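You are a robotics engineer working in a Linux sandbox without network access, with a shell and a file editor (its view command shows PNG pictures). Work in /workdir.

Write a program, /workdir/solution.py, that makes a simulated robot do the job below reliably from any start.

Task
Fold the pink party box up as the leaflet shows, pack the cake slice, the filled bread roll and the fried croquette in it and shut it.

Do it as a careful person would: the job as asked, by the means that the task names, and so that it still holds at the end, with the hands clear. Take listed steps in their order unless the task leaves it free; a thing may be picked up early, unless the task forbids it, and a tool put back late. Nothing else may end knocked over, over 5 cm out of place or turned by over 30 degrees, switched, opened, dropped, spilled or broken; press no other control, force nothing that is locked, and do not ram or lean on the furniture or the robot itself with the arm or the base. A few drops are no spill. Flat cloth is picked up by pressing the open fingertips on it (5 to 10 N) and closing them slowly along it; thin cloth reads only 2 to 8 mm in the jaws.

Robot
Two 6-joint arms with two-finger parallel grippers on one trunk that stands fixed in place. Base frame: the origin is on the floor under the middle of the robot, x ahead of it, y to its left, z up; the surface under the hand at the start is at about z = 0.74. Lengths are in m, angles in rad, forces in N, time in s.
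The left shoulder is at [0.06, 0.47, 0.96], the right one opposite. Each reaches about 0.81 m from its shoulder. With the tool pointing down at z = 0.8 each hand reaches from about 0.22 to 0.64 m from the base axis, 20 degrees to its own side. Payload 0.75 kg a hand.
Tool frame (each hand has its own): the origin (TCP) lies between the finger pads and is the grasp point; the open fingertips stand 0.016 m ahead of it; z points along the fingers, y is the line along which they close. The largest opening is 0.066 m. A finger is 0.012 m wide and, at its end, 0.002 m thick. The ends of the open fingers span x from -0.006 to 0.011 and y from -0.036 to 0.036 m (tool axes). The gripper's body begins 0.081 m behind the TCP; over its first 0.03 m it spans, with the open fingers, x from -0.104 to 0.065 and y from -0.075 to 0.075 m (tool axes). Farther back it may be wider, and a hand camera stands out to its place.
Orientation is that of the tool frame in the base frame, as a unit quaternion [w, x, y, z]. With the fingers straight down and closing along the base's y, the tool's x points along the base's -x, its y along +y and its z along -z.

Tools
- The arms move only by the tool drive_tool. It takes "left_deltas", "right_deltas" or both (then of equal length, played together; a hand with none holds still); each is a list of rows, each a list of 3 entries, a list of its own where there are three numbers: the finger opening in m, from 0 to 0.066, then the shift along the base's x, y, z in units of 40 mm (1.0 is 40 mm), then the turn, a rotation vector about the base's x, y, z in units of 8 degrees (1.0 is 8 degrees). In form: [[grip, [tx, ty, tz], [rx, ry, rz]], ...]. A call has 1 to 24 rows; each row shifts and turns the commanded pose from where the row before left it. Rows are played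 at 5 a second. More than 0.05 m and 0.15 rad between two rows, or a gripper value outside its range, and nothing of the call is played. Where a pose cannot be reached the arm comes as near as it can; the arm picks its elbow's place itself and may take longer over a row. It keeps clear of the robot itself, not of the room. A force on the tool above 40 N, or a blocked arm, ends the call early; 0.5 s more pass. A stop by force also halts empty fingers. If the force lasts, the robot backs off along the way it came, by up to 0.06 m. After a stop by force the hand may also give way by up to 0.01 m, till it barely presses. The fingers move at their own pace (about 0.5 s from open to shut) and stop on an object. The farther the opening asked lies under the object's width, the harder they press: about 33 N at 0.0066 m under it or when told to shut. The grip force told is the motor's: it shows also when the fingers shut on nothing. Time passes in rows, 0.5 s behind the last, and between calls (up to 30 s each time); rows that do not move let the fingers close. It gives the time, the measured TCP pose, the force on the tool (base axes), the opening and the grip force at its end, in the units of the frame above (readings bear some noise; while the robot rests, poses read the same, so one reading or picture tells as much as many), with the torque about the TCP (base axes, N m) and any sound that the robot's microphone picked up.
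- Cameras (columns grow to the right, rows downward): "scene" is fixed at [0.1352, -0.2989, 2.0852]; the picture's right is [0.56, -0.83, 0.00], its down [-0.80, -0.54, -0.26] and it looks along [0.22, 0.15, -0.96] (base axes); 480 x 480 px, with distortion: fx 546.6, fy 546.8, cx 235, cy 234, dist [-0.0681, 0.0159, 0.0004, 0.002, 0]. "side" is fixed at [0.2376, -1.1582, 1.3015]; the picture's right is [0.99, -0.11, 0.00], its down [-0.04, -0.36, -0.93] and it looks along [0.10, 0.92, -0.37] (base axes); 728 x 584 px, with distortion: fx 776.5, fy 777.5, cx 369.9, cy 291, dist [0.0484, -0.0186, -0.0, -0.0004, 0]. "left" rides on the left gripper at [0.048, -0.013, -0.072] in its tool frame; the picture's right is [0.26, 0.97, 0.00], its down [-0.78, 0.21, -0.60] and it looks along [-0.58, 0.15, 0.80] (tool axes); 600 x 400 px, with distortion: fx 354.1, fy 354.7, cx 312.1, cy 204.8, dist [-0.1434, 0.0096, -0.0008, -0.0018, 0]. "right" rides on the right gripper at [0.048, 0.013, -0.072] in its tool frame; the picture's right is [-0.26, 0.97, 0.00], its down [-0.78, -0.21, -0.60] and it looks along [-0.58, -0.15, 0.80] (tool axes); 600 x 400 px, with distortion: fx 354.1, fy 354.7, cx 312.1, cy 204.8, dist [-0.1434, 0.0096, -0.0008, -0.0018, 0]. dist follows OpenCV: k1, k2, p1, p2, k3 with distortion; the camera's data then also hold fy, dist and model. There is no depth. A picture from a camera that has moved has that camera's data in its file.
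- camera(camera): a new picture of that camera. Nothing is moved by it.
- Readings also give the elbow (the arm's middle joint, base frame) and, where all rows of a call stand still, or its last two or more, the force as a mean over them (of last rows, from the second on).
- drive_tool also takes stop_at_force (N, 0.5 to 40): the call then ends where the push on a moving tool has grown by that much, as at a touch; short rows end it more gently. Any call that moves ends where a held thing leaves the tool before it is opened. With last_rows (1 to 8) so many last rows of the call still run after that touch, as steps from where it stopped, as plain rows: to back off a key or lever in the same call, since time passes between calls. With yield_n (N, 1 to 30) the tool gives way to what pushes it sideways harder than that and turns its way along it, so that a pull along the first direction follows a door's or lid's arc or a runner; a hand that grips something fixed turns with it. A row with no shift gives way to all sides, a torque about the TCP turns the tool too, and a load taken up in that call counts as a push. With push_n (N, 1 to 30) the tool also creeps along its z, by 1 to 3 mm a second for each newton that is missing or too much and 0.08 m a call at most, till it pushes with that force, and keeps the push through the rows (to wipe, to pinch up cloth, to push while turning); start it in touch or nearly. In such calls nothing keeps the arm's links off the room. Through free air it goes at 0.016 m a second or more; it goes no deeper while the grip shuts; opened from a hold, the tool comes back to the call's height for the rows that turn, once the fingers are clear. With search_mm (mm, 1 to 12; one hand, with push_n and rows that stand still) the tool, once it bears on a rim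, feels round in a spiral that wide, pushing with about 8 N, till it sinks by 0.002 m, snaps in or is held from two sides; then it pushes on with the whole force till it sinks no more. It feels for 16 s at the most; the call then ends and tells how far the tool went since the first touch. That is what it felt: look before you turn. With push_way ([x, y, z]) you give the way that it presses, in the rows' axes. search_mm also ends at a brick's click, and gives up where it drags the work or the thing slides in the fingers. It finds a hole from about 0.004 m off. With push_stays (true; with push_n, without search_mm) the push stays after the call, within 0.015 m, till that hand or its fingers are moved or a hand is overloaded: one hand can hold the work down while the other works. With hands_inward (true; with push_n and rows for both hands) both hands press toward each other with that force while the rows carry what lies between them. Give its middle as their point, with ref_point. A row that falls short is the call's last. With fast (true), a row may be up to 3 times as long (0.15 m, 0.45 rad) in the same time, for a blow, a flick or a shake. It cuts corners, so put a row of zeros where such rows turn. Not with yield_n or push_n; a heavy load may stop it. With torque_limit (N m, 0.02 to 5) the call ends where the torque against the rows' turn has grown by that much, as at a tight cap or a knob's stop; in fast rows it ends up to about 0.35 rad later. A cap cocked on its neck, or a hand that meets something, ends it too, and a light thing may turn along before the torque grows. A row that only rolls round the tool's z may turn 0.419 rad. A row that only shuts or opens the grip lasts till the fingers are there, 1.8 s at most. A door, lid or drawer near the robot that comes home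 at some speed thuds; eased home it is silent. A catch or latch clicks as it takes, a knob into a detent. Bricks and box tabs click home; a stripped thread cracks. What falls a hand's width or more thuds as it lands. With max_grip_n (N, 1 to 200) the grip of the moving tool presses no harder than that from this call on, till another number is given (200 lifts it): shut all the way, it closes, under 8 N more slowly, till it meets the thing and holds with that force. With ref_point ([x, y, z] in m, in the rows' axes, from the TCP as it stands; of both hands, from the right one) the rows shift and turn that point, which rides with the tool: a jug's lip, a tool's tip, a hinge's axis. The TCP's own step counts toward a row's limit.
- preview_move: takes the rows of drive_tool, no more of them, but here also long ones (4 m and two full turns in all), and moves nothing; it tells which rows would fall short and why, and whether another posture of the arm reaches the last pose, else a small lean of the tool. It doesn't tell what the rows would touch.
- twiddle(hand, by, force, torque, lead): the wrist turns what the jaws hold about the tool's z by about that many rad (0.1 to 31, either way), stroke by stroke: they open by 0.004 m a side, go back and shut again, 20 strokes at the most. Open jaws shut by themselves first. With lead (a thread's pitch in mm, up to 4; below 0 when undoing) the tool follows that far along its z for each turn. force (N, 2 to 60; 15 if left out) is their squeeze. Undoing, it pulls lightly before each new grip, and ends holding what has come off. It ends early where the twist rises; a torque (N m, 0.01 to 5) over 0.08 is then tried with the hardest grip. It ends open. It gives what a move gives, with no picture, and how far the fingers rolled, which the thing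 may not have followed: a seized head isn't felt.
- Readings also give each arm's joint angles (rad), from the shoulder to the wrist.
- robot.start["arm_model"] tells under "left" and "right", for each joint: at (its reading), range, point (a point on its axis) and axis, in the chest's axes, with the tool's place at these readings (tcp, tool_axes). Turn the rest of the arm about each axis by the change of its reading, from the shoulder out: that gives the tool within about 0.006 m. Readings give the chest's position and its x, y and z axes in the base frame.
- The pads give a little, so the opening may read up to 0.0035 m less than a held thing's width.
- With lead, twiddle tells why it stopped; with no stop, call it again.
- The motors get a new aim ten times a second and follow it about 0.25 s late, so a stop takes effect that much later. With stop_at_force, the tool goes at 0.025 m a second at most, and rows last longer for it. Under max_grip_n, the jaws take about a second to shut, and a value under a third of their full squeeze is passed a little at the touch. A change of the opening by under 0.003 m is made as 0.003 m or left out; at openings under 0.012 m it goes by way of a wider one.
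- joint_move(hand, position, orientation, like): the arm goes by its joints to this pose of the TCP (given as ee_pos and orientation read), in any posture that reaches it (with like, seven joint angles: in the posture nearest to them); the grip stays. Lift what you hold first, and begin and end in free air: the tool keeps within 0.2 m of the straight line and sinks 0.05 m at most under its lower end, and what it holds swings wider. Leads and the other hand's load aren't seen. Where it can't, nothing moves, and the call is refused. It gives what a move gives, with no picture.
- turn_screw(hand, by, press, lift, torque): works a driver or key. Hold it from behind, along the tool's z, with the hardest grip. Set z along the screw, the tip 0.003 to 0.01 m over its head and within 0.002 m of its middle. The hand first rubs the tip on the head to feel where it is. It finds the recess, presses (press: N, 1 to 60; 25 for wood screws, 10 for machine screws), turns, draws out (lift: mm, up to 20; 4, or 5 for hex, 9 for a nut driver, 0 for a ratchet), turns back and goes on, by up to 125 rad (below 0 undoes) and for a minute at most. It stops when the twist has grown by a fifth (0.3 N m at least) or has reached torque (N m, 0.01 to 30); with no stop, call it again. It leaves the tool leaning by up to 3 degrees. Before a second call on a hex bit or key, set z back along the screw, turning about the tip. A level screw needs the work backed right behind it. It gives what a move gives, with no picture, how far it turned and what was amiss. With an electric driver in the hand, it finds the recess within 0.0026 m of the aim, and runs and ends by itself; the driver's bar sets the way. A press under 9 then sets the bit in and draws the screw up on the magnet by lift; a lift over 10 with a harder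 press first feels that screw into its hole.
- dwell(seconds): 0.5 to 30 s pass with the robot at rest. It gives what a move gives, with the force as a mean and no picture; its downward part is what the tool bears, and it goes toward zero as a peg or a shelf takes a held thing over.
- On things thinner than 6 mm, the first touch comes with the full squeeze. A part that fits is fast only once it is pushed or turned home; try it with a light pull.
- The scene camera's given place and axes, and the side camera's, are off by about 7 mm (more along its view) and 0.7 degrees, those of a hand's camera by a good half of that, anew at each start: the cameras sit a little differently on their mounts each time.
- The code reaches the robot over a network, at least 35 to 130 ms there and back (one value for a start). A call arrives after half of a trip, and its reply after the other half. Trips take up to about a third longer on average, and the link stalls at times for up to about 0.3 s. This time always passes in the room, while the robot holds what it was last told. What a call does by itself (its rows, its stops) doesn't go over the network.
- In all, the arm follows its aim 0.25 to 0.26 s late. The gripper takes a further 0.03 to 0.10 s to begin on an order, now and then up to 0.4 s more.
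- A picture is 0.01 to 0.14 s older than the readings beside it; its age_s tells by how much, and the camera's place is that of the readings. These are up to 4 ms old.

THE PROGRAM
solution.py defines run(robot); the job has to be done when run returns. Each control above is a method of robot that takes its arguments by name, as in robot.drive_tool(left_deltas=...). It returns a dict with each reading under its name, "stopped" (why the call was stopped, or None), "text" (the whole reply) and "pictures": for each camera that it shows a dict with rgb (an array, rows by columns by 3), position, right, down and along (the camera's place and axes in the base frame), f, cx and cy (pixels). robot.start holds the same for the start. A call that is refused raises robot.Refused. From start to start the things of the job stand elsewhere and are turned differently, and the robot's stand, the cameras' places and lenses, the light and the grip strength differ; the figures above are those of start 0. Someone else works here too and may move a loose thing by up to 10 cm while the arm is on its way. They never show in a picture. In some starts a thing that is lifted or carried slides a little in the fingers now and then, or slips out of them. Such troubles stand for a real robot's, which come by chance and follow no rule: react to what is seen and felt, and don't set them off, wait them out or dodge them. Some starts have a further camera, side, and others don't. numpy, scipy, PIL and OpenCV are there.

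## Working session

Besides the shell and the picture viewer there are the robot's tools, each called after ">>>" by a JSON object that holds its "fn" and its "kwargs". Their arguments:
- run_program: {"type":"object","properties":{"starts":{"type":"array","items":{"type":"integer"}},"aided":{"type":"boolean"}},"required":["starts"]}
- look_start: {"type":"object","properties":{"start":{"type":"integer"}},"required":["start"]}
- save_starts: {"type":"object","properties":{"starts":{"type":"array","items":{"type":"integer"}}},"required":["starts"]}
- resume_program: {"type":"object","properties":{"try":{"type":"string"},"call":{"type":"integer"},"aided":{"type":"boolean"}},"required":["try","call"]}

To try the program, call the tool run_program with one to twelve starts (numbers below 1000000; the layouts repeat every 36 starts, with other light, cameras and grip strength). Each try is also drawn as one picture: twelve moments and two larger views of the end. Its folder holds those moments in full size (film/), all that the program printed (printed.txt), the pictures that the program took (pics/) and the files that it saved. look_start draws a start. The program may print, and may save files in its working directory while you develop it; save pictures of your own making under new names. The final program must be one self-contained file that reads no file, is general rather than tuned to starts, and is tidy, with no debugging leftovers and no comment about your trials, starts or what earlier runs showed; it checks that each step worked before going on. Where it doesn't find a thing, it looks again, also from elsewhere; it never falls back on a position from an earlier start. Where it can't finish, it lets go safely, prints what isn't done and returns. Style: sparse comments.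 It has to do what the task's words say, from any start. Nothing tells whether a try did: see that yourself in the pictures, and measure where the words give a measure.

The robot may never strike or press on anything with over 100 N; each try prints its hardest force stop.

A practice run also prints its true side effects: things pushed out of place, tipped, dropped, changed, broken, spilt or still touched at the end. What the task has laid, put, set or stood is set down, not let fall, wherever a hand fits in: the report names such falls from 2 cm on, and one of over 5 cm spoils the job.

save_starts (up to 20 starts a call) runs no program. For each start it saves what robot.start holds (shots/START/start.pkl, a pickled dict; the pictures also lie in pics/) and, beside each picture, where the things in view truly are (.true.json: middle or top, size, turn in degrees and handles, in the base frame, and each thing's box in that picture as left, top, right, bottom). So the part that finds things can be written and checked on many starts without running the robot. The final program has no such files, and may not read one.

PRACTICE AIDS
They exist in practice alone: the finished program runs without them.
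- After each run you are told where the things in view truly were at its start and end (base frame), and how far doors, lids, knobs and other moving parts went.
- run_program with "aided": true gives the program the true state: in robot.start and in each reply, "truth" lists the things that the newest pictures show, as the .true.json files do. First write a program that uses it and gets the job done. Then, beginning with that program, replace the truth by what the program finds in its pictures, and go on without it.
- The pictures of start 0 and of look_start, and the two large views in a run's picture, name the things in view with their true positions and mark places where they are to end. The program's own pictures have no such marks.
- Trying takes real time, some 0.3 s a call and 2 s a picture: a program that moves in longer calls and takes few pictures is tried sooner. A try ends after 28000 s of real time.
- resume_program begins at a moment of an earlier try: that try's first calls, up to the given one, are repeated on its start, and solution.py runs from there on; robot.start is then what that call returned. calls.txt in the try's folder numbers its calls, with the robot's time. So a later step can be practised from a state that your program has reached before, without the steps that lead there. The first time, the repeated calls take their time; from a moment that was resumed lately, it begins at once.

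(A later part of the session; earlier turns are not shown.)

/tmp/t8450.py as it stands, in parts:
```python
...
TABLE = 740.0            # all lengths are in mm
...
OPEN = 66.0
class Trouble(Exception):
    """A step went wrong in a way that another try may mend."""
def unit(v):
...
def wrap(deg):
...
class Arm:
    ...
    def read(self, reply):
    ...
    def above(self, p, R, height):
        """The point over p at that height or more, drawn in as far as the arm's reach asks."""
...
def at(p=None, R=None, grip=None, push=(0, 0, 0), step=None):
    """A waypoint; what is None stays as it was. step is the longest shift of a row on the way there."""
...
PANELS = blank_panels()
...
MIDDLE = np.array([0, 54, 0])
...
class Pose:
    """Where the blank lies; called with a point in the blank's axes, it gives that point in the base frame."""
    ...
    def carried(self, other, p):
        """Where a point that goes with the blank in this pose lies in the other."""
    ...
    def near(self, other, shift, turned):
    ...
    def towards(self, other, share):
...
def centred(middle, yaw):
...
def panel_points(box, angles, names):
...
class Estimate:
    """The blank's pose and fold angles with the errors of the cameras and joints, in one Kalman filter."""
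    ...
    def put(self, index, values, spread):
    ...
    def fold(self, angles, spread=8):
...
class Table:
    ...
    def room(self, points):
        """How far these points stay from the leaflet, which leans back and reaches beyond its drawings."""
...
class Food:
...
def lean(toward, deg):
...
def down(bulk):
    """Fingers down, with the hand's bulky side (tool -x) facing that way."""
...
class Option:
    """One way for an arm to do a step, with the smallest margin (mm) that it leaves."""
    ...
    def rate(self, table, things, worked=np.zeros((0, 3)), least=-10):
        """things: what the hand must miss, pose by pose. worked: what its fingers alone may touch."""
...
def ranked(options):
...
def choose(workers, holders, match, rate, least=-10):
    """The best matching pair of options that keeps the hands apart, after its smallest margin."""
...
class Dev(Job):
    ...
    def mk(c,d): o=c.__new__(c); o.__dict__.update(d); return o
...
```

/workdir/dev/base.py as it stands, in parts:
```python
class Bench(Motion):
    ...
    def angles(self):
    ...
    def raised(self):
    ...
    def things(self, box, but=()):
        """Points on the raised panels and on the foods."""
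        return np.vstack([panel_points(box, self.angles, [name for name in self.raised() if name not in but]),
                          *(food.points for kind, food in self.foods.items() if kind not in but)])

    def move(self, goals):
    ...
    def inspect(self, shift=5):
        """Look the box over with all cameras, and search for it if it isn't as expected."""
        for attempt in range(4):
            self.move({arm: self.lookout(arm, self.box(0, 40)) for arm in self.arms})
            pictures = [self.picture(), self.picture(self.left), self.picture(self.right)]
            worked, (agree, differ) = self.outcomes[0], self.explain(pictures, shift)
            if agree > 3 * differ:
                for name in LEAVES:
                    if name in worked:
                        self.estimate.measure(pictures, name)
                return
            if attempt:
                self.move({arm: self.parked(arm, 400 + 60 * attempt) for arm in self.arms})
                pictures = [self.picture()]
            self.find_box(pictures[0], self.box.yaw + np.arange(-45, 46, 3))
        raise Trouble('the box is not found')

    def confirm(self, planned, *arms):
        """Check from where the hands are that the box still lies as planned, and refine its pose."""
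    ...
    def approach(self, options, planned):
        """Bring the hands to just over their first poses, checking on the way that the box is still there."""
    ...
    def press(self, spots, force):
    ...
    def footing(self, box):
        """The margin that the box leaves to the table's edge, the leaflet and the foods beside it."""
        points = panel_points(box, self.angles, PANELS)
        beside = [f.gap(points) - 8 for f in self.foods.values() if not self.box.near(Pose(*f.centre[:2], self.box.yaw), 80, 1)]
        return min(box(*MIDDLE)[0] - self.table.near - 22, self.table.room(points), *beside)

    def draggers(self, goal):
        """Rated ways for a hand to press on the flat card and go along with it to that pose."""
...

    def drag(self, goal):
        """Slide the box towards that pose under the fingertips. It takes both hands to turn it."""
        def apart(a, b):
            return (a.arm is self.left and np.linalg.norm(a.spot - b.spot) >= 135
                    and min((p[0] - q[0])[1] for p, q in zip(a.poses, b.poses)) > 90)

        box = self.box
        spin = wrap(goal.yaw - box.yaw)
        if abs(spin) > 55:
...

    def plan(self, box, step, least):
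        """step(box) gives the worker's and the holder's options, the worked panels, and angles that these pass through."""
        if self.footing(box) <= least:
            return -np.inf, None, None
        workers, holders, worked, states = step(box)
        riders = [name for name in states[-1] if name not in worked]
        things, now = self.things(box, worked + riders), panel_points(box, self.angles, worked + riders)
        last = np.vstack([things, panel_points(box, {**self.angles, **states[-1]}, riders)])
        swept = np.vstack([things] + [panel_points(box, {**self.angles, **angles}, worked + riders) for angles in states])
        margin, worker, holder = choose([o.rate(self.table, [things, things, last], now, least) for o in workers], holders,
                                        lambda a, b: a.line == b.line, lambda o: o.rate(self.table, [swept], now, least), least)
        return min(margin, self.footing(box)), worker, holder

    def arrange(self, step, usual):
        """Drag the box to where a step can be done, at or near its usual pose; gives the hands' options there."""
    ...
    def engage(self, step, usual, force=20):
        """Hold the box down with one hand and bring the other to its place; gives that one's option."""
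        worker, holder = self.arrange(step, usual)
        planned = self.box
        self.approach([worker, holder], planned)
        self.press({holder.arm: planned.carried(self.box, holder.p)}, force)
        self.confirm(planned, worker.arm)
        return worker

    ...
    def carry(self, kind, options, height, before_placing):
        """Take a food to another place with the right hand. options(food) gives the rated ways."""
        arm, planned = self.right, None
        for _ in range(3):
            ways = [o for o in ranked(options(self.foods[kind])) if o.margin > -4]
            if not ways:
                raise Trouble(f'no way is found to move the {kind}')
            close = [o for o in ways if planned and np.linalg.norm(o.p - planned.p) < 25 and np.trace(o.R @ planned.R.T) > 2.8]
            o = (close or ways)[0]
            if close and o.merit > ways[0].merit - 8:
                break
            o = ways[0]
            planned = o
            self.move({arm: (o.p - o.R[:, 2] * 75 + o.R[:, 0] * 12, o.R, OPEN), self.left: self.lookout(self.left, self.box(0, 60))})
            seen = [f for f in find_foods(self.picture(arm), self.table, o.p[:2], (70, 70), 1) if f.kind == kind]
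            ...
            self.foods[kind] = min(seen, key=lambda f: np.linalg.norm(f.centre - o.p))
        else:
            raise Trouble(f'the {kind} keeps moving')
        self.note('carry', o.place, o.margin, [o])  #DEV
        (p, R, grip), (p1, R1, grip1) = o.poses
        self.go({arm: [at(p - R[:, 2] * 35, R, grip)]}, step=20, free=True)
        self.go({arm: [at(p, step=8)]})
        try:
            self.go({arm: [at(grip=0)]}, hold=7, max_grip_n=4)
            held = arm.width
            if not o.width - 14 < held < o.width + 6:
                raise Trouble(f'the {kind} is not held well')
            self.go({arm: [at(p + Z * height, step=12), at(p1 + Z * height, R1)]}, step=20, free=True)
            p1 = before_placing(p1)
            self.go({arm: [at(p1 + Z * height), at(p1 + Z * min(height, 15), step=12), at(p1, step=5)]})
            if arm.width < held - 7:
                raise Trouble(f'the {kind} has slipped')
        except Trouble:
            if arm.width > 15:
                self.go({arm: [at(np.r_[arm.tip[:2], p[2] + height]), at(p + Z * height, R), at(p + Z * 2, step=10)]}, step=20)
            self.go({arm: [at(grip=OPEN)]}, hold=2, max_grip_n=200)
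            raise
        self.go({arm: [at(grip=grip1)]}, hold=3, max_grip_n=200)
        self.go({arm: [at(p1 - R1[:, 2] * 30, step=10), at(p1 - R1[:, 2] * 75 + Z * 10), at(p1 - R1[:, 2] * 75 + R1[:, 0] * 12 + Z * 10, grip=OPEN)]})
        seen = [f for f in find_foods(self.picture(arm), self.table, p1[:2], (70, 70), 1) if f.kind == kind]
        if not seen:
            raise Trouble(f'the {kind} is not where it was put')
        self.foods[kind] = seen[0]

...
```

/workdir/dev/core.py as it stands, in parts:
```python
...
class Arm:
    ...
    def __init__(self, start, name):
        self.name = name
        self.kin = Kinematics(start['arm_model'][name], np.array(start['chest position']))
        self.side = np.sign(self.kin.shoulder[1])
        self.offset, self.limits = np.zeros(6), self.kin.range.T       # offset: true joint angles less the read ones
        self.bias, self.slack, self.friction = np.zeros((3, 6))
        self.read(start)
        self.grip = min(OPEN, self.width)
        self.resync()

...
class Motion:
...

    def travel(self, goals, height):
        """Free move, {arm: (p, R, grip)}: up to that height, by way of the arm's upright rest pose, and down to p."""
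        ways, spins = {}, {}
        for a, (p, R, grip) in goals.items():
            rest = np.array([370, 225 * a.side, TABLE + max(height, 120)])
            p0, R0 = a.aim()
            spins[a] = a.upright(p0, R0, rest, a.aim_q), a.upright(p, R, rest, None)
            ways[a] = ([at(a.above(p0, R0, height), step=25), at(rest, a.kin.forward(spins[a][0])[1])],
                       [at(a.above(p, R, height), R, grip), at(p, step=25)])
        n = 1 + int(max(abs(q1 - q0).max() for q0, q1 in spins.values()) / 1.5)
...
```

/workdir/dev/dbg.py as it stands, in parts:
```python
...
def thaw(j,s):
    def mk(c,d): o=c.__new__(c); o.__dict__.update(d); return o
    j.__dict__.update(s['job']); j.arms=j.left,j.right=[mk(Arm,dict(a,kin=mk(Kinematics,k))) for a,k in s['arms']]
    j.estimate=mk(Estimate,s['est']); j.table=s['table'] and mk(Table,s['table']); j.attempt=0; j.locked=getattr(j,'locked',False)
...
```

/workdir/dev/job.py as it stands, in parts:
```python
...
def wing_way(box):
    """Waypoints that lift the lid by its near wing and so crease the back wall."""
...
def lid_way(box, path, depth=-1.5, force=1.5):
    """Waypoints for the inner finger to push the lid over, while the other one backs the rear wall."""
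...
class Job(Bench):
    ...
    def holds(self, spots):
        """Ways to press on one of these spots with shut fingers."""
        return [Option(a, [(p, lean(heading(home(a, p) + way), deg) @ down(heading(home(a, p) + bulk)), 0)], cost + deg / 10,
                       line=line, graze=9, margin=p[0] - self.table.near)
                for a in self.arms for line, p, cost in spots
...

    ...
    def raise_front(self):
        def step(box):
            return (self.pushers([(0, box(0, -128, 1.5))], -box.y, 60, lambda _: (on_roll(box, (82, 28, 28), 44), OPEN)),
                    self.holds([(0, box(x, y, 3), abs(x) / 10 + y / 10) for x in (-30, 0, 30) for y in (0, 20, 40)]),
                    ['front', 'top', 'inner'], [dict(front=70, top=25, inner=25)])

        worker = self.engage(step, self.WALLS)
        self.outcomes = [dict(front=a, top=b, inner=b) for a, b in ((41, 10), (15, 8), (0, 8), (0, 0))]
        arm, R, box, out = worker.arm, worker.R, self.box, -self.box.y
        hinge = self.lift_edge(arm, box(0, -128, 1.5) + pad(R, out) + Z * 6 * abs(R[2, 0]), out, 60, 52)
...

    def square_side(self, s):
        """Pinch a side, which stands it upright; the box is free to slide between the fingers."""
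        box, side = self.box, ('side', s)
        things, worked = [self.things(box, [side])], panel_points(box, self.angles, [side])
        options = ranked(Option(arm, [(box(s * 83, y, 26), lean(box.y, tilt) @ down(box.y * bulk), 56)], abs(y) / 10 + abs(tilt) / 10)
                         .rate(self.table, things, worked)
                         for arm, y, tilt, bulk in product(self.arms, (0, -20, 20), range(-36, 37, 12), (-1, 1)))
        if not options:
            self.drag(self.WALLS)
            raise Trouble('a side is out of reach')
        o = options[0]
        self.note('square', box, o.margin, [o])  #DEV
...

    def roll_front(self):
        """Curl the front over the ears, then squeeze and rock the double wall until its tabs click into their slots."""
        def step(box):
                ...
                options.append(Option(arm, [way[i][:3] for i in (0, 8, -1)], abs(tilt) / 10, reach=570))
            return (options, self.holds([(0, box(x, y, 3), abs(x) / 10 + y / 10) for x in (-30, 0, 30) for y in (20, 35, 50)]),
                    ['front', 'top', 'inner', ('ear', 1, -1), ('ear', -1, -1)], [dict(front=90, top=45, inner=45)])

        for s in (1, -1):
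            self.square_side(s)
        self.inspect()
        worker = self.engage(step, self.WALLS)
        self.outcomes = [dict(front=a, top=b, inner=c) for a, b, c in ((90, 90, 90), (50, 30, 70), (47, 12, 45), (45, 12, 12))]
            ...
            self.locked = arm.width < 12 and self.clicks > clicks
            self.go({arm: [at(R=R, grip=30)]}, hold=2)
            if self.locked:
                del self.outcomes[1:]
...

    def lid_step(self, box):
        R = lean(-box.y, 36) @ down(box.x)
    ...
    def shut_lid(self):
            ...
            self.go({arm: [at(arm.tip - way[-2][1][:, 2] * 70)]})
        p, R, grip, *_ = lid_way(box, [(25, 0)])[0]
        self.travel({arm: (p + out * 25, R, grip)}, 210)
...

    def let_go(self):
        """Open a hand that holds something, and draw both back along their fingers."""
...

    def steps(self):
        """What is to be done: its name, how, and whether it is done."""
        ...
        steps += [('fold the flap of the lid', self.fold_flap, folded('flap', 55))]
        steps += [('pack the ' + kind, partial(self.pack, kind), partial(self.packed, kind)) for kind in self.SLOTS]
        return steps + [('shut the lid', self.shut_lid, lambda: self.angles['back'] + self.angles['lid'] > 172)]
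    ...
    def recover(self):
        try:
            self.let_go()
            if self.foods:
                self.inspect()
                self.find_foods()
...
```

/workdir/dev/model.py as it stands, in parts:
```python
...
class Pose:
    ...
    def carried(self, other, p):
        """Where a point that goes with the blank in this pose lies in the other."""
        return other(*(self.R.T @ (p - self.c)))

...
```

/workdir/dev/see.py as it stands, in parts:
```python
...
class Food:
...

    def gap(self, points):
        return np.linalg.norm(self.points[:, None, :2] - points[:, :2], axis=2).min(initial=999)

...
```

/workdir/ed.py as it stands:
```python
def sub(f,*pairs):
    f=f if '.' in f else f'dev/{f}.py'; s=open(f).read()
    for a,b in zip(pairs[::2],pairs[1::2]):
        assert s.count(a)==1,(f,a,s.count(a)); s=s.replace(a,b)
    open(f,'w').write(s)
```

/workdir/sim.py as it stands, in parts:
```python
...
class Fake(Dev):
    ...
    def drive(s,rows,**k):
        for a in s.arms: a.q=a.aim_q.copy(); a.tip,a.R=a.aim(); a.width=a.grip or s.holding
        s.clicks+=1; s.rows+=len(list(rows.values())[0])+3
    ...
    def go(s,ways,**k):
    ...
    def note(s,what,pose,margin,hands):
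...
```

```bash
cd /workdir && python3 - <<'E'
from ed import sub
sub('core',"        self.grip = min(OPEN, self.width)\n","        self.grip, self.holding = min(OPEN, self.width), False\n",
"""    def travel(self, goals, height):
""","""    def shut(self, arm, force):
        arm.holding = True
        self.go({arm: [at(grip=0)]}, hold=7, max_grip_n=force)

    def open(self, arm, grip):
        self.go({arm: [at(grip=grip)]}, hold=3, max_grip_n=200)
        arm.holding = False

    def let_go(self):
        \"\"\"Open the hands that hold something, and draw both back along their fingers.\"\"\"
        for arm in self.arms:
            if arm.holding:
                self.open(arm, min(arm.width + 22, OPEN))
        back = {arm: arm.tip - arm.R[:, 2] * min(TABLE + 90 - arm.tip[2], 70) for arm in self.arms if arm.tip[2] < TABLE + 85}
        if back:
            self.go({arm: [at(arm.tip, arm.R), at(arm.above(p, arm.R, 0))] for arm, p in back.items()}, step=20)

    def travel(self, goals, height):
""")
s=open('dev/base.py').read()
a=s.index("    def drag(self, goal):"); b=s.index("    def plan(self, box, step, least):")
s=s[:a]+'''    def pinches(self, *boxes):
        """Ways to take an upright side between the pads, with the box in each of these poses."""
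        sides, height = [s for s in (1, -1) if self.angles['side', s] > 70], 44 if self.locked else 32
        return [Option(arm, [(box(s * 84, y, height), lean(box.y, tilt) @ down(box.y * bulk), 48) for box in boxes],
                       abs(y) / 10 + abs(tilt) / 10, side=s)
                for s, arm, y, tilt, bulk in product(sides, self.arms, (0, -20, 20), range(-36, 37, 12), (-1, 1))]

    def pinch(self, option, planned):
        """Take a side; this also stands it upright, while the box slides to suit the fingers."""
        self.go({option.arm: [at(planned.carried(self.box, option.p) - self.box.x * 2.5 * option.side, step=8)]})
        self.shut(option.arm, 20)
        if not 0.7 < option.arm.width < 7:
            raise Trouble('the side is not held')
        self.estimate.fold({('side', option.side): 90}, 2)

    def pull(self, option, goal):
        box, arm = self.box, option.arm
        self.approach([option], box)
        self.pinch(option, box)
        start, p, R = self.box, arm.tip, arm.R
        self.estimate.put(Estimate.BOX, np.r_[goal.c[:2], goal.yaw], (8, 8, 3))
        self.go({arm: [at(start.carried(b, p), b.R @ start.R.T @ R) for b in (start.towards(goal, 0.5), goal)]}, step=12)

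    def slide(self, hands, goal):
        box = self.box
        self.approach(hands, box)
        path = [self.box.towards(goal, t) for t in np.linspace(0, 1, 5)]
        self.press({o.arm: path[0](*o.spot) for o in hands}, 7)
        self.estimate.put(Estimate.BOX, np.r_[goal.c[:2], goal.yaw], (12, 12, 4 if len(hands) == 2 else 10))
        ways = {o.arm: [at(np.r_[b(*o.spot)[:2], o.arm.tip[2]], b.R @ box.R.T @ o.R, step=10,
                           push=5 * unit(b(*o.spot) - a(*o.spot) + 1e-6) - Z * 7) for a, b in zip(path, path[1:])] for o in hands}
        self.go({o.arm: ways[o.arm] + [at(push=-Z * 7), at(), at(goal(*o.spot) + Z * 20, step=10)] for o in hands})

    def mover(self, goal):
        """How to get the box towards that pose: by a side, or flat under the fingertips, where it takes both hands to turn it."""
        def apart(a, b):
            return (a.arm is self.left and np.linalg.norm(a.spot - b.spot) >= 135
                    and min((p[0] - q[0])[1] for p, q in zip(a.poses, b.poses)) > 90)

        box = self.box
        for part in (goal, box.towards(goal, 0.5)):
            for o in ranked(o.rate(self.table, [self.things(box), self.things(part)]) for o in self.pinches(box, part))[:1]:
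                if o.margin > 3:
                    self.note('drag', part, o.margin, [o])  #DEV
                    return partial(self.pull, o, part)
        for part in (goal, box.towards(goal, 0.5), centred(goal(*MIDDLE), box.yaw)):
            options = self.draggers(part)
            margin, *hands = choose(options, options, apart, lambda o: o)
            if margin > 0:
                self.note('drag', part, margin, hands)  #DEV
                return partial(self.slide, hands, part)
        for o in ranked(options):
            if np.linalg.norm(o.spot - MIDDLE) < 120 and o.margin > 0:
                self.note('drag', part, o.margin, [o])  #DEV
                return partial(self.slide, [o], part)
        raise Trouble('the box is out of reach')

    def drag(self, goal):
        """Move the box towards that pose; a wide turn is made in parts, where there is room for it."""
        box = self.box
        spin = wrap(goal.yaw - box.yaw)
        if abs(spin) > 55:
            hubs = np.linspace((400, 80, TABLE), (280, 80, TABLE), 13)
            hub = next((p for p in hubs if self.table.room(p[None]) > 268), hubs[-1])
            goal = centred(hub, box.yaw + 45 * np.sign(spin) * (np.linalg.norm(box(*MIDDLE) - hub) < 45))
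        elif min(self.table.room(panel_points(box.towards(goal, t), self.angles, PANELS)) for t in (0.25, 0.5, 0.75)) < -8:
            goal = centred(goal(*MIDDLE), box.yaw)
        self.mover(goal)()
        for kind, food in self.foods.items():
            if food.inside(box):
                self.foods[kind] = Food(kind, box.carried(self.box, food.centre), self.box.R @ box.R.T @ food.axis)
        self.inspect(0)

'''+s[b:]
open('dev/base.py','w').write(s)
sub('base',"""        self.press({holder.arm: planned.carried(self.box, holder.p)}, force)
""","""        if holder.grip:
            self.pinch(holder, planned)
        else:
            self.press({holder.arm: planned.carried(self.box, holder.p)}, force)
""",
"""        for attempt in range(4):
            self.move({arm: self.lookout""","""        self.let_go()
        for attempt in range(4):
            self.move({arm: self.lookout""",
"""        beside = [f.gap(points) - 8 for f in self.foods.values() if not self.box.near(Pose(*f.centre[:2], self.box.yaw), 80, 1)]
""","""        beside = [f.gap(points) - 8 for f in self.foods.values() if not f.inside(self.box)]
""",
"""        \"\"\"Points on the raised panels and on the foods.\"\"\"
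        return np.vstack([panel_points(box, self.angles, [name for name in self.raised() if name not in but]),
                          *(food.points for kind, food in self.foods.items() if kind not in but)])
""","""        \"\"\"Points on the raised panels and on the foods, were the box in that pose.\"\"\"
        now = self.box
        foods = [now.carried(box, f.points) if f.inside(now) else f.points for f in self.foods.values() if f.kind not in but]
        return np.vstack([panel_points(box, self.angles, [name for name in self.raised() if name not in but]), *foods])
""",
"""            self.go({arm: [at(grip=0)]}, hold=7, max_grip_n=4)
""","""            self.shut(arm, 4)
""","""            self.go({arm: [at(grip=OPEN)]}, hold=2, max_grip_n=200)
""","""            self.open(arm, OPEN)
""","""        self.go({arm: [at(grip=grip1)]}, hold=3, max_grip_n=200)
""","""        self.open(arm, grip1)
""")
sub('model',"        return other(*(self.R.T @ (p - self.c)))","        return other.c + (p - self.c) @ self.R @ other.R.T")
sub('see',"""    def gap(self, points):
        return np.linalg.norm(self.points[:, None""","""    def inside(self, box):
        return (np.abs((self.centre - box.c) @ box.R) < (80, 62, 1)).all()

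    def gap(self, points):
        return np.linalg.norm(self.points[:, None""")
s=open('dev/job.py').read()
a=s.index("    def square_side(self, s):"); b=s.index("    def roll_front(self):")
s=s[:a]+'''    def square_side(self, s):
        box, things = self.box, [self.things(self.box)]
        options = ranked(o.rate(self.table, things) for o in self.pinches(box) if o.side == s)
        if not options:
            raise Trouble('a side is out of reach')
        self.note('square', box, options[0].margin, options[:1])  #DEV
        self.approach(options[:1], box)
        self.pinch(options[0], box)
        self.inspect()

'''+s[b:]
a=s.index("    def lid_step(self, box):"); b=s.index("        p, R, grip, *_ = lid_way(box, [(25, 0)])[0]")
s=s[:a]+'''    def raise_back(self):
        def step(box):
            way = wing_way(box)
            return ([Option(self.left, [(*way[0][:2], 36), way[2][:3], way[-1][:3]])],
                    self.holds([(0, box(x, y, 3), x / 10) for x in (0, 25) for y in (-10, 10)]),
                    ['back', 'lid', 'flap', ('wing', 1), ('wing', -1)], [{'back': 70}])

        arm = self.engage(step, self.SHUT).arm
        self.outcomes = [dict(back=a, lid=b) for a, b in ((26, 0), (10, 15), (0, 0))]
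        way = wing_way(self.box)
        self.go({arm: [at(way[0][0], step=8)]})
        self.shut(arm, 6)
        self.go({arm: way}, step=15, hold=20)
        self.go({arm: [way[-2]]})
        self.open(arm, 30)
        self.go({arm: [at(arm.tip - arm.R[:, 2] * 70)]})

    def lid_step(self, box):
        R = lean(-box.y, 36) @ down(box.x)
        low = min((R @ (x, y, 0) for x in (-6, 6) for y in (-2, 2)), key=lambda corner: corner[2])
        way = lid_way(box, ((25, 0), (62, 10), (90, 90)))
        return ([Option(self.left, [point[:3] for point in way], shared=2)],
                [Option(self.right, [(box(0, -61.5, 61) - low * [0, 1, 1], R, 0)])], list(PANELS), [{}])

    def shut_lid(self):
        worker, holder = self.arrange(self.lid_step, self.SHUT)
        arm, other, planned = worker.arm, holder.arm, self.box
        self.approach([holder], planned)
        self.press({other: planned.carried(self.box, holder.p)}, 8)
        self.confirm(planned, other)
        self.outcomes = [dict(back=a, lid=b, flap=c) for a, b, c in ((88, 92, 87), (85, 75, 75), (59, 54, 60), (50, 25, 65), (26, 5, 70))]
        box, out = self.box, self.box.y
'''+s[b:]
a=s.index("    def let_go(self):"); b=s.index("    def steps(self):")
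s=s[:a]+s[b:]
open('dev/job.py','w').write(s)
sub('job',"""        for s in (1, -1):
            self.square_side(s)
        self.inspect()
""","""        for s in (1, -1):
            if self.attempt or self.angles['side', s] < 87:
                self.square_side(s)
""",
"""            return (options, self.holds([(0, box(x, y, 3), abs(x) / 10 + y / 10) for x in (-30, 0, 30) for y in (20, 35, 50)]),
                    ['front', 'top', 'inner', ('ear', 1, -1), ('ear', -1, -1)], [dict(front=90, top=45, inner=45)])
""","""            return options, self.pinches(box), ['front', 'top', 'inner', ('ear', 1, -1), ('ear', -1, -1)], [dict(front=90, top=45, inner=45)]
""",
"""                    self.holds([(0, box(x, y, 3), abs(x) / 10 + y / 10) for x in (-30, 0, 30) for y in (0, 20, 40)]),
                    ['front', 'top', 'inner'], [dict(front=70, top=25, inner=25)])
""","""                    self.pinches(box), ['front', 'top', 'inner'], [dict(front=70, top=25, inner=25)])
""",
"""        self.outcomes = [dict(front=a, top=b, inner=b) for a, b in ((41, 10), (15, 8), (0, 8), (0, 0))]
""","""        sides = {('side', s): self.angles['side', s] - 2 for s in (1, -1)}
        self.outcomes = [dict(front=a, top=b, inner=b) | sides for a, b in ((41, 10), (15, 8), (0, 8), (0, 0))]
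""",
"""        for _ in range(3):
            self.go({arm: [at(grip=32), at(box(0, -59, 14), lean(box.y, -7) @ R, step=6)]})
            self.go({arm: [at(grip=0)]}, hold=4)
""","""        for _ in range(4):
            self.go({arm: [at(grip=32), at(box(0, -59, 14), lean(box.y, -7) @ R, step=6)]})
            self.shut(arm, 200)
""","""            self.go({arm: [at(R=R, grip=30)]}, hold=2)
""","""            self.open(arm, 30)
            self.go({arm: [at(R=R)]})
""",
"""        steps += [('pack the ' + kind""","""        steps += [('raise the back wall', self.raise_back, lambda: self.angles['back'] + self.angles['lid'] > 18)]
        steps += [('pack the ' + kind""",
"line=line, graze=9, margin","line=line, graze=6, margin")
sub('dbg',"mk(Arm,dict(a,kin=mk(Kinematics,k)))","mk(Arm,dict({'holding':False},**a,kin=mk(Kinematics,k)))")
sub('sim.py',"a.width=a.grip or s.holding","a.width=a.grip or s.holding or 3")
E
export OMP_NUM_THREADS=1; (python3 sim.py 0 -v > /tmp/s1.txt 2>&1 & python3 sim.py 34 > /tmp/s2.txt 2>&1; wait); grep -v "^==" /tmp/s1.txt | cut -c1-150 | head -70; cut -c1-150 /tmp/s2.txt
```

```text
--- 0 near 234 right -556
carry cake slice 20 j8 0
carry bread roll 28 j5 0
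goal [360. 135.  12.] m=17
drag [360. 135.  12.] m=9 l:9(j7) c=4 z=[ 0.2 -0.2] b=[ 1. -0.] [105   0   3] r:21(j7) c=5 z=[0.2 0.3] b=[ 1.  -0.1] [   0 -100    3]
plan [360. 135.  12.] m=17 l:17(things) c=2 z=[-0.1 -0.4] b=[-0.5  0.8] 0 r:24(j7) c=7 z=[-0.1  0.6] b=[-0.3  0.8] 0
goal [418.  60.   2.] m=9
drag [418.  60.   2.] m=19 l:19(j7) c=1 z=[ 0.  -0.2] b=[ 0.2 -1. ] 0
plan [418.  60.   2.] m=9 r:11(platform) c=2 z=[0.1 0.4] b=[ 0.4 -0.9] 0 l:11(things) c=7 z=[ 0.2 -0.5] b=[0.1 0.8] 0
plan [418.  60.   2.] m=18 l:23(things) c=0 z=[ 0.  -0.5] b=[ 0.  -0.9] 0 r:18(things) c=3 z=[0.  0.6] b=[ 0.9 -0.4] 0
plan [418.  60.   2.] m=10 l:10(things) c=0 z=[ 0.  -0.5] b=[ 0.  -0.9] 0 r:19(j7) c=4 z=[0.  0.4] b=[ 0.9 -0.5] 0
goal [418.  60.  -8.] m=13
drag [418.  60.  -8.] m=24 l:24(things) c=0 z=[0. 0.] b=[ 0. -1.] 0
plan [418.  60.  -8.] m=9 r:22(j7) c=0 z=[0.1 0.5] b=[-0.1 -0.9] 0 l:17(things) c=2 z=[ 0.1 -0.4] b=[0.2 0.9] 0
plan [418.  60.  -8.] m=7 r:7(j7) c=0 z=[0.1 0.5] b=[0.1 0.9] 0 l:12(things) c=4 z=[-0.1 -0.4] b=[0.8 0.6] 0
goal [418.  20.   2.] m=8
drag [418.  20.   2.] m=24 l:24(things) c=0 z=[0. 0.] b=[-0.1 -1. ] 0
plan [418.  20.   2.] m=8 r:13(j7) c=1 z=[0.2 0.2] b=[-0.9  0.3] 0 l:14(j7) c=4 z=[ 0.  -0.6] b=[-0.   0.8] 0
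square [418.  20.   2.] m=18 l:18(j7) c=2 z=[ 0.  -0.4] b=[ 0.  -0.9] 0
plan [418.  20.   2.] m=8 r:8(things) c=2 z=[0.3 0. ] b=[-0.9 -0. ] 0 l:11(things) c=4 z=[ 0.  -0.4] b=[ 0.  -0.9] 0
goal [ 408. -125.    2.] m=21
drag [ 408. -125.    2.] m=26 r:26(things) c=0 z=[0. 0.] b=[ 0. -1.] 0
plan [ 408. -125.    2.] m=21 l:22(reach) c=5 z=[-0.  -0.5] b=[ 0.3 -0.8] 0 r:22(j7) c=3 z=[0.5 0.3] b=[0.3 0.8] 0
plan [ 408. -125.    2.] m=8 r:16(j7) c=5 z=[0.  0.5] b=[-0.3  0.8] 0 l:8(things) c=9 z=[-0.1 -0.5] b=[ 0.1 -0.8] 0
plan [ 408. -125.    2.] m=13 l:37(j7) c=1 z=[-0.2 -0.2] b=[ 0.9 -0.3] 0 r:13(things) c=5 z=[-0.1  0.3] b=[ 0.8 -0.5] 0
goal [385.  10.   0.] m=19
drag [385.  10.   0.] m=26 r:26(things) c=0 z=[0. 0.] b=[ 0. -1.] 0
plan [385.  10.   0.] m=19 l:30(j11) c=0 z=[0. 0.] b=[-0.  1.] 0 r:19(things) c=2 z=[-0.2  0.3] b=[ 0.3 -0.9] 0
plan [385.  10.   0.] m=14 l:22(j7) c=0 z=[ 0.  -0.6] b=[ 1. -0.] 0 r:14(things) c=0 z=[0.  0.6] b=[ 1. -0.] 0
carry cake slice 6 things 4
   ! carry rlim=-0.8
   ! carry rlim=-0.8
   ! open rlim=-0.8
   ! carry rlim=-0.8
plan [385.  10.   0.] m=14 l:22(j7) c=0 z=[ 0.  -0.6] b=[ 1. -0.] 0 r:14(things) c=0 z=[0.  0.6] b=[ 1. -0.] 0
carry bread roll 9 things 2
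plan [385.  10.   0.] m=14 l:22(j7) c=0 z=[ 0.  -0.6] b=[ 1. -0.] 0 r:14(things) c=0 z=[0.  0.6] b=[ 1. -0.] 0
carry croquette 0 things 2
plan [385.  10.   0.] m=14 l:22(j7) c=0 z=[ 0.  -0.6] b=[ 1. -0.] 0 r:14(things) c=0 z=[0.  0.6] b=[ 1. -0.] 0
--- 0: drags 6 robot 715s cpu 159s
--- 34 near 190 right -608
   ! carry rlim=-0.8
   ! carry rlim=-0.5
   ! open rlim=-0.5
   ! carry rlim=-0.5
drag [320. 134.  -9.] m=2 l:13(j7) c=4 z=[ 0.2 -0.2] b=[1. 0.] [105   0   3] r:2(platform) c=6 z=[0.2 0.3] b=[ 1. -0.] [   0 -165    3]
goal [378. 100.  12.] m=-4
plan [378. 100.  12.] m=-5 r:-2(platform) c=5 z=[-0.1  0.5] b=[-0.5  0.7] 0 l:11(things) c=7 z=[ 0.2 -0.5] b=[-1.  -0.1] 0
   ! travel<approach llim=-0.8
   ! approach llim=-0.8 rplat=-2.4
   ! press llim=-0.8
   ! press llim=-0.8
   ! lift_edge rplat=-2.4
   ! lift_edge rplat=-2.4
   ! fold_over rplat=-1.4 hands=-2.7
   ! fold_over hands=-2.8
   ! let_go hands=-2.8 llim=-0.8
goal [378. 100.  -8.] m=6
plan [378. 100.  -8.] m=6 l:7(things) c=0 z=[-0.1 -0.5] b=[-0.1 -0.9] 0 r:17(j7) c=3 z=[0.3 0.5] b=[ 0.9 -0.5] 0
   ! fold_over hands=-2.8
   ! fold_over hands=-2.3
   ! let_go hands=-2.3
   ! fold_over hands=-1.4
   ! carry rlim=-0.8
   ! carry rlim=-0.8
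   ! open rlim=-0.8
   ! carry rlim=-0.8
carry croquette 0 things 2
--- 34: drags 11 robot 827s cpu 167s
```

```bash
cd /workdir; ls; wc dev/*.py; cat build.py; cat dev/core.py
```

```text
an1.py
build.py
cal.py
cal2.py
cal3.py
dev
dry.py
ed.py
fg.py
fg2.py
fmap.py
hand.py
ident.py
lf.py
mont.py
old
p1.py
pics
pk.py
pv.py
r1.py
r2.py
rect.py
rp.py
runs
shots
sim.py
solution.py
st.py
start0
top.py
v
vh.py
vs.py
vt.py
   381   2591  21577 dev/base.py
    30     62   1422 dev/c1.py
   267   1638  12136 dev/core.py
   100    508   7653 dev/dbg.py
    22     41    956 dev/e1.py
    14     39    967 dev/e10.py
    12     41    690 dev/e11.py
    14     26    663 dev/e12.py
    29     92   2282 dev/e13.py
    10     37    818 dev/e14.py
    19     35    879 dev/e2.py
    22     45   1106 dev/e3.py
    23     66   1106 dev/e4.py
    20     33    950 dev/e5.py
    17     33    808 dev/e6.py
    13     36    609 dev/e7.py
    15    118   1056 dev/e8.py
    17     74   1000 dev/e9.py
   359   2893  20518 dev/job.py
    25     61   1151 dev/kin.py
    84    529   3849 dev/model.py
   271   2539  15508 dev/ops.py
   121    689   5111 dev/plan.py
   321   2356  17938 dev/see.py
     3     40    255 dev/t.py
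    70    271   3760 dev/x0.py
   118    394   6178 dev/x1.py
   131    614   8245 dev/x2.py
  2528  15901 139191 total
import sys,glob,pickle,base64,zlib,re
# build.py final | build.py [from=RUN_startN:STEP] [last=N] [film=a,b] [extra=file]
A=dict(a.split('=') for a in sys.argv[1:] if '=' in a)
parts=[open(f'dev/{n}.py').read() for n in ('core','model','see','plan','base','job')]
src='\n\n'.join(parts)
if 'final' in sys.argv:
    src=''.join(l for l in src.splitlines(True) if '#DEV' not in l)
else:
    st=None
    if 'from' in A:
        r,k=A['from'].split(':'); s=pickle.load(open(f'runs/{r}/state.pkl','rb'))[int(k)]; st=base64.b64encode(zlib.compress(pickle.dumps(s))).decode(); print('resume',r,'call',s[2])
    src+=f"\nSTATE={st!r}\nLAST={A.get('last',99)}\nFILM={A.get('film','').split(',')}\n"+open('dev/dbg.py').read()+(open(f"dev/{A['extra']}.py").read() if 'extra' in A else '')
compile(src,'solution.py','exec'); open(A.get('out','solution.py'),'w').write(src)
import copy
from functools import partial
from itertools import product

import cv2
import numpy as np
from scipy.spatial import ConvexHull
from scipy.spatial.transform import Rotation as Rot

D = np.pi / 180
X, Y, Z = np.eye(3)
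TABLE = 740.0            # all lengths are in mm
TIP = np.array([2.7, 0, 16.3])      # the point between the fingertips, in the tool frame
OPEN = 66.0


class Trouble(Exception):
    """A step went wrong in a way that another try may mend."""


def unit(v):
    v = np.asarray(v, float)
    return v / np.linalg.norm(v)


def rot(axis, deg):
    x, y, z = unit(axis)
    k = np.array([[0, -z, y], [z, 0, -x], [-y, x, 0]])
    return np.eye(3) + np.sin(deg * D) * k + (1 - np.cos(deg * D)) * k @ k


def rotvec(R):
    return Rot.from_matrix(R).as_rotvec()


def turn(v):
    return Rot.from_rotvec(v).as_matrix()


def frame(z, y):
    z = unit(z)
    y = unit(y - z * (y @ z))
    return np.column_stack([np.cross(y, z), y, z])


def sin(deg):
    return np.sin(deg * D)


def cos(deg):
    return np.cos(deg * D)


def wrap(deg):
    return (deg + 180) % 360 - 180


JOINTS = [0, 1, 3, 4, 5, 6]


class Kinematics:
    """Six joints to the point between the fingertips, and back."""

    def __init__(self, model, chest):
        self.at = np.array(model['at'])[JOINTS]
        self.range = np.array(model['range'])[JOINTS]
        self.points = (np.array(model['point'])[JOINTS] + chest) * 1000
        self.axes = np.array([unit(a) for a in np.array(model['axis'])[JOINTS]])
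        u, _, v = np.linalg.svd(np.array(model['tool_axes']).T)
        self.R = u @ v
        self.tip = (np.array(model['tcp']) + chest) * 1000 + self.R @ TIP
        self.shoulder, elbow, wrist = self.points[[1, 2, 4]]
        self.upper, self.fore = np.linalg.norm(elbow - self.shoulder), np.linalg.norm(wrist - elbow)
        self.hand = self.R.T @ (self.tip - wrist)
        self.angles = self.arm_angles(wrist)

    def forward(self, q):
        R, t, A, P = np.eye(3), np.zeros(3), [], []
        for axis, point, Ri in zip(self.axes, self.points, turn(self.axes * (q - self.at)[:, None])):
            A.append(R @ axis)
            P.append(R @ point + t)
            t, R = t + R @ (point - Ri @ point), R @ Ri
        p = R @ self.tip + t
        return p, R @ self.R, np.vstack([np.cross(A, p - np.array(P)).T, np.transpose(A)])

    def reach(self, p, R):
        return np.linalg.norm(p - R @ self.hand - self.shoulder)

    def arm_angles(self, wrist):
        d = wrist - self.shoulder
        a, b, c = self.upper, self.fore, min(np.linalg.norm(d), self.upper + self.fore - 1)
        rise = np.arctan2(d[2], np.hypot(d[0], d[1])) + np.arccos((a * a + c * c - b * b) / (2 * a * c))
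        return np.array([np.arctan2(d[1], d[0]) * self.axes[0, 2], -rise, -np.arccos((a * a + b * b - c * c) / (2 * a * b))])

    def inverse(self, p, R, near=None):
        q = self.at.copy()
        q[:3] += self.arm_angles(p - R @ self.hand) - self.angles
        q[3:] = 0
        _, R0, J = self.forward(q)
        roll, pitch, last = J[3:, 3:].T
        B = frame(roll, pitch)
        a, b, c = Rot.from_matrix(B.T @ R @ R0.T @ B).as_euler('ZYZ')
        options = [np.array([a, b, c]), np.array([a + np.pi, -b, c + np.pi])]
        goal = np.zeros(3) if near is None else near[3:]
        options = [goal + (o * [1, 1, np.sign(roll @ last)] - goal + np.pi) % (2 * np.pi) - np.pi for o in options]
        q[3:] = options[0] if near is None else min(options, key=lambda o: np.abs(o - goal).sum())
        for _ in range(2):
            p1, R1, J = self.forward(q)
            J[:3] /= 1000
            step = J.T @ np.linalg.solve(J @ J.T + 1e-5 * np.eye(6), np.r_[(p - p1) / 1000, rotvec(R @ R1.T)])
            q += np.clip(step, -0.02, 0.02)
        return q


class Arm:
    """Turns wanted fingertip poses and forces into rows, allowing for the joints' sag and friction."""
    FRICTION = np.array([[3, 2, 8.3, 2.5, 2, 5], [0.01, 0.021, 0, 0, 0, 0]]) * 1e-3      # at no reach, and per mm
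    SAG = np.array([0, 63, 0, 0, 40, 0]) * 1e-6
    STIFFNESS = np.array([97, 230, 300, 50, 160, 20]) * 1e3

    def __init__(self, start, name):
        self.name = name
        self.kin = Kinematics(start['arm_model'][name], np.array(start['chest position']))
        self.side = np.sign(self.kin.shoulder[1])
        self.offset, self.limits = np.zeros(6), self.kin.range.T       # offset: true joint angles less the read ones
        self.bias, self.slack, self.friction = np.zeros((3, 6))
        self.read(start)
        self.grip, self.holding = min(OPEN, self.width), False
        self.resync()

    def read(self, reply):
        w, x, y, z = reply[self.name + '_orientation']
        R = Rot.from_quat([x, y, z, w]).as_matrix()
        tip = np.array(reply[self.name + '_ee_pos']) * 1000 + R @ TIP
        self.q = self.kin.inverse(tip, R, np.array(reply[self.name + '_joint angles'])[JOINTS]) + self.offset
        self.tip, self.R, _ = self.kin.forward(self.q)
        self.width = reply[self.name + '_grip_width'] * 1000

    def resync(self, hanging=True):
        """Tell the commanded pose from the measured one: the arm hangs from it, but a stop makes them the same."""
        self.aim_q, self.loaded_q, self.push = self.q.copy(), self.q.copy(), np.zeros(3)
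        self.command = self.kin.forward(self.q - self.offset + hanging * (self.SAG * self.kin.forward(self.q)[2][2] - self.bias))[:2]

    def correct(self, offset):
        change, self.offset = offset - self.offset, offset.copy()
        self.limits = self.kin.range.T + [np.maximum(offset, 0), np.minimum(offset, 0)]
        self.q, self.aim_q, self.loaded_q = self.q + change, self.aim_q + change, self.loaded_q + change
        self.tip, self.R, _ = self.kin.forward(self.q)

    def learn(self):
        """At rest in free air: what friction doesn't explain of the error trims later moves."""
        if np.linalg.norm(self.tip - self.aim()[0]) > 20:
            self.resync()
        error = self.q - self.aim_q
        change = 0.5 * (error - np.clip(error, self.friction * (self.slack - 1), self.friction * (self.slack + 1)))
        self.bias, self.aim_q, self.loaded_q = self.bias + change, self.aim_q + change, self.loaded_q + change

    def aim(self):
        return self.kin.forward(self.aim_q)[:2]

    def above(self, p, R, height):
        """The point over p at that height or more, drawn in as far as the arm's reach asks."""
        p = np.r_[p[:2], max(p[2], TABLE + height)]
        return p + unit((self.kin.shoulder - p) * [1, 1, 0]) * max(self.kin.reach(p, R) - 594, 0) * 1.1

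    def upright(self, p, R, rest, near):
        """The joints at the rest pose, with the hand stood up from this pose without a spin."""
        q, tilt = self.kin.inverse(p, R, near), np.cross(R[:, 2], -Z)
        for t in (0.25, 0.5, 0.75, 1):
            q = self.kin.inverse(p + (rest - p) * t, turn(tilt / np.sinc(np.arccos(min(-R[2, 2], 1)) / np.pi) * t) @ R, q)
        return np.clip(q, self.limits[0] + 0.3, self.limits[1] - 0.3)

    def row(self, p, R, grip, push):
        q = np.clip(self.kin.inverse(p, R, self.aim_q), self.limits[0] + 0.03, self.limits[1] - 0.03)
        J = self.kin.forward(q)[2]
        loaded = q + push @ J[:3] / self.STIFFNESS
        self.slack = np.clip(self.slack + (loaded - self.loaded_q) / 0.002, -1, 1)
        self.aim_q, self.loaded_q, self.grip, self.push = q, loaded, grip, push
        self.friction = [1, abs(J[2, 1])] @ self.FRICTION
        p1, R1, _ = self.kin.forward(loaded + self.SAG * J[2] - self.bias - self.offset + self.friction * self.slack)
        p0, R0 = self.command
        shift, spin = p1 - p0 - (R1 - R0) @ TIP, rotvec(R1 @ R0.T)
        k = max(1, np.linalg.norm(shift) / 49.5, np.linalg.norm(spin) / 0.149)
        R1 = turn(spin / k) @ R0
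        self.command = p0 + shift / k + (R1 - R0) @ TIP, R1
        return [float(np.clip(grip, 0, OPEN)) / 1000, list(shift / k / 40), list(spin / k / (8 * D))]


def at(p=None, R=None, grip=None, push=(0, 0, 0), step=None):
    """A waypoint; what is None stays as it was. step is the longest shift of a row on the way there."""
    return p, R, grip, np.array(push, float), step


class Motion:
    def __init__(self, robot, start):
        self.robot, self.clicks = robot, 0
        self.arms = self.left, self.right = Arm(start, 'left'), Arm(start, 'right')

    def go(self, ways, step=30, hold=0, free=False, **options):
        """Play waypoints, {arm: [...]}, in step, then rest for hold rows. After a free move the rest error trims later moves."""
        now = {a: (*a.aim(), a.grip, a.push) for a in ways}
        rows = {a: [] for a in ways}
        for i in range(max(map(len, ways.values()))):
            goal, n = dict(now), 1
            for a, way in ways.items():
                if i < len(way):
                    p, R, _, push = now[a]
                    *goal[a], longest = [old if new is None else new for new, old in zip(way[i], (*now[a], step))]
                    n = max(n, np.linalg.norm(goal[a][0] - p) / longest, np.linalg.norm(rotvec(goal[a][1] @ R.T)) / (7.5 * D),
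                            np.linalg.norm(goal[a][3] - push) / 5)
            n = int(np.ceil(n - 1e-3))
            for a in ways:
                (p, R, grip, push), (p1, R1, grip1, push1) = now[a], goal[a]
                spin = rotvec(R1 @ R.T)
                rows[a] += [a.row(p + (p1 - p) * t, turn(spin * t) @ R, grip + (grip1 - grip) * t, push + (push1 - push) * t)
                            for t in np.arange(1, n + 1) / n]
            now = goal
        for a in ways:
            rows[a] += [[rows[a][-1][0], [0, 0, 0], [0, 0, 0]]] * hold
        for part in np.array_split(np.arange(len(rows[a])), -(-len(rows[a]) // 24)):
            self.drive({a: rows[a][part[0]:part[-1] + 1] for a in ways}, **options)
        for a in ways if free else ():
            a.learn()

    def drive(self, rows, **options):
        try:
            reply = self.robot.drive_tool(**{a.name + '_deltas': rows[a] for a in rows}, **options)
            for a in self.arms:
                a.read(reply)
        except self.robot.Refused as refusal:
            reply = {'stopped': None, 'text': f'out of reach: {refusal}'}
        self.clicks += reply['text'].count('click')
        if reply['stopped'] or 'out of reach' in reply['text']:
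            for a in self.arms if reply['stopped'] else rows:
                a.resync(not reply['stopped'])
            raise Trouble(reply['stopped'] or 'a pose is out of reach')

    def shut(self, arm, force):
        arm.holding = True
        self.go({arm: [at(grip=0)]}, hold=7, max_grip_n=force)

    def open(self, arm, grip):
        self.go({arm: [at(grip=grip)]}, hold=3, max_grip_n=200)
        arm.holding = False

    def let_go(self):
        """Open the hands that hold something, and draw both back along their fingers."""
        for arm in self.arms:
            if arm.holding:
                self.open(arm, min(arm.width + 22, OPEN))
        back = {arm: arm.tip - arm.R[:, 2] * min(TABLE + 90 - arm.tip[2], 70) for arm in self.arms if arm.tip[2] < TABLE + 85}
        if back:
            self.go({arm: [at(arm.tip, arm.R), at(arm.above(p, arm.R, 0))] for arm, p in back.items()}, step=20)

    def travel(self, goals, height):
        """Free move, {arm: (p, R, grip)}: up to that height, by way of the arm's upright rest pose, and down to p."""
        ways, spins = {}, {}
        for a, (p, R, grip) in goals.items():
            rest = np.array([370, 225 * a.side, TABLE + max(height, 120)])
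            p0, R0 = a.aim()
            spins[a] = a.upright(p0, R0, rest, a.aim_q), a.upright(p, R, rest, None)
            ways[a] = ([at(a.above(p0, R0, height), step=25), at(rest, a.kin.forward(spins[a][0])[1])],
                       [at(a.above(p, R, height), R, grip), at(p, step=25)])
        n = 1 + int(max(abs(q1 - q0).max() for q0, q1 in spins.values()) / 1.5)
        for a, (q0, q1) in spins.items():
            ways[a] = ways[a][0] + [at(R=a.kin.forward(q)[1]) for q in np.linspace(q0, q1, n + 1)[1:]] + ways[a][1]
        self.go(ways, step=40, free=True)
```

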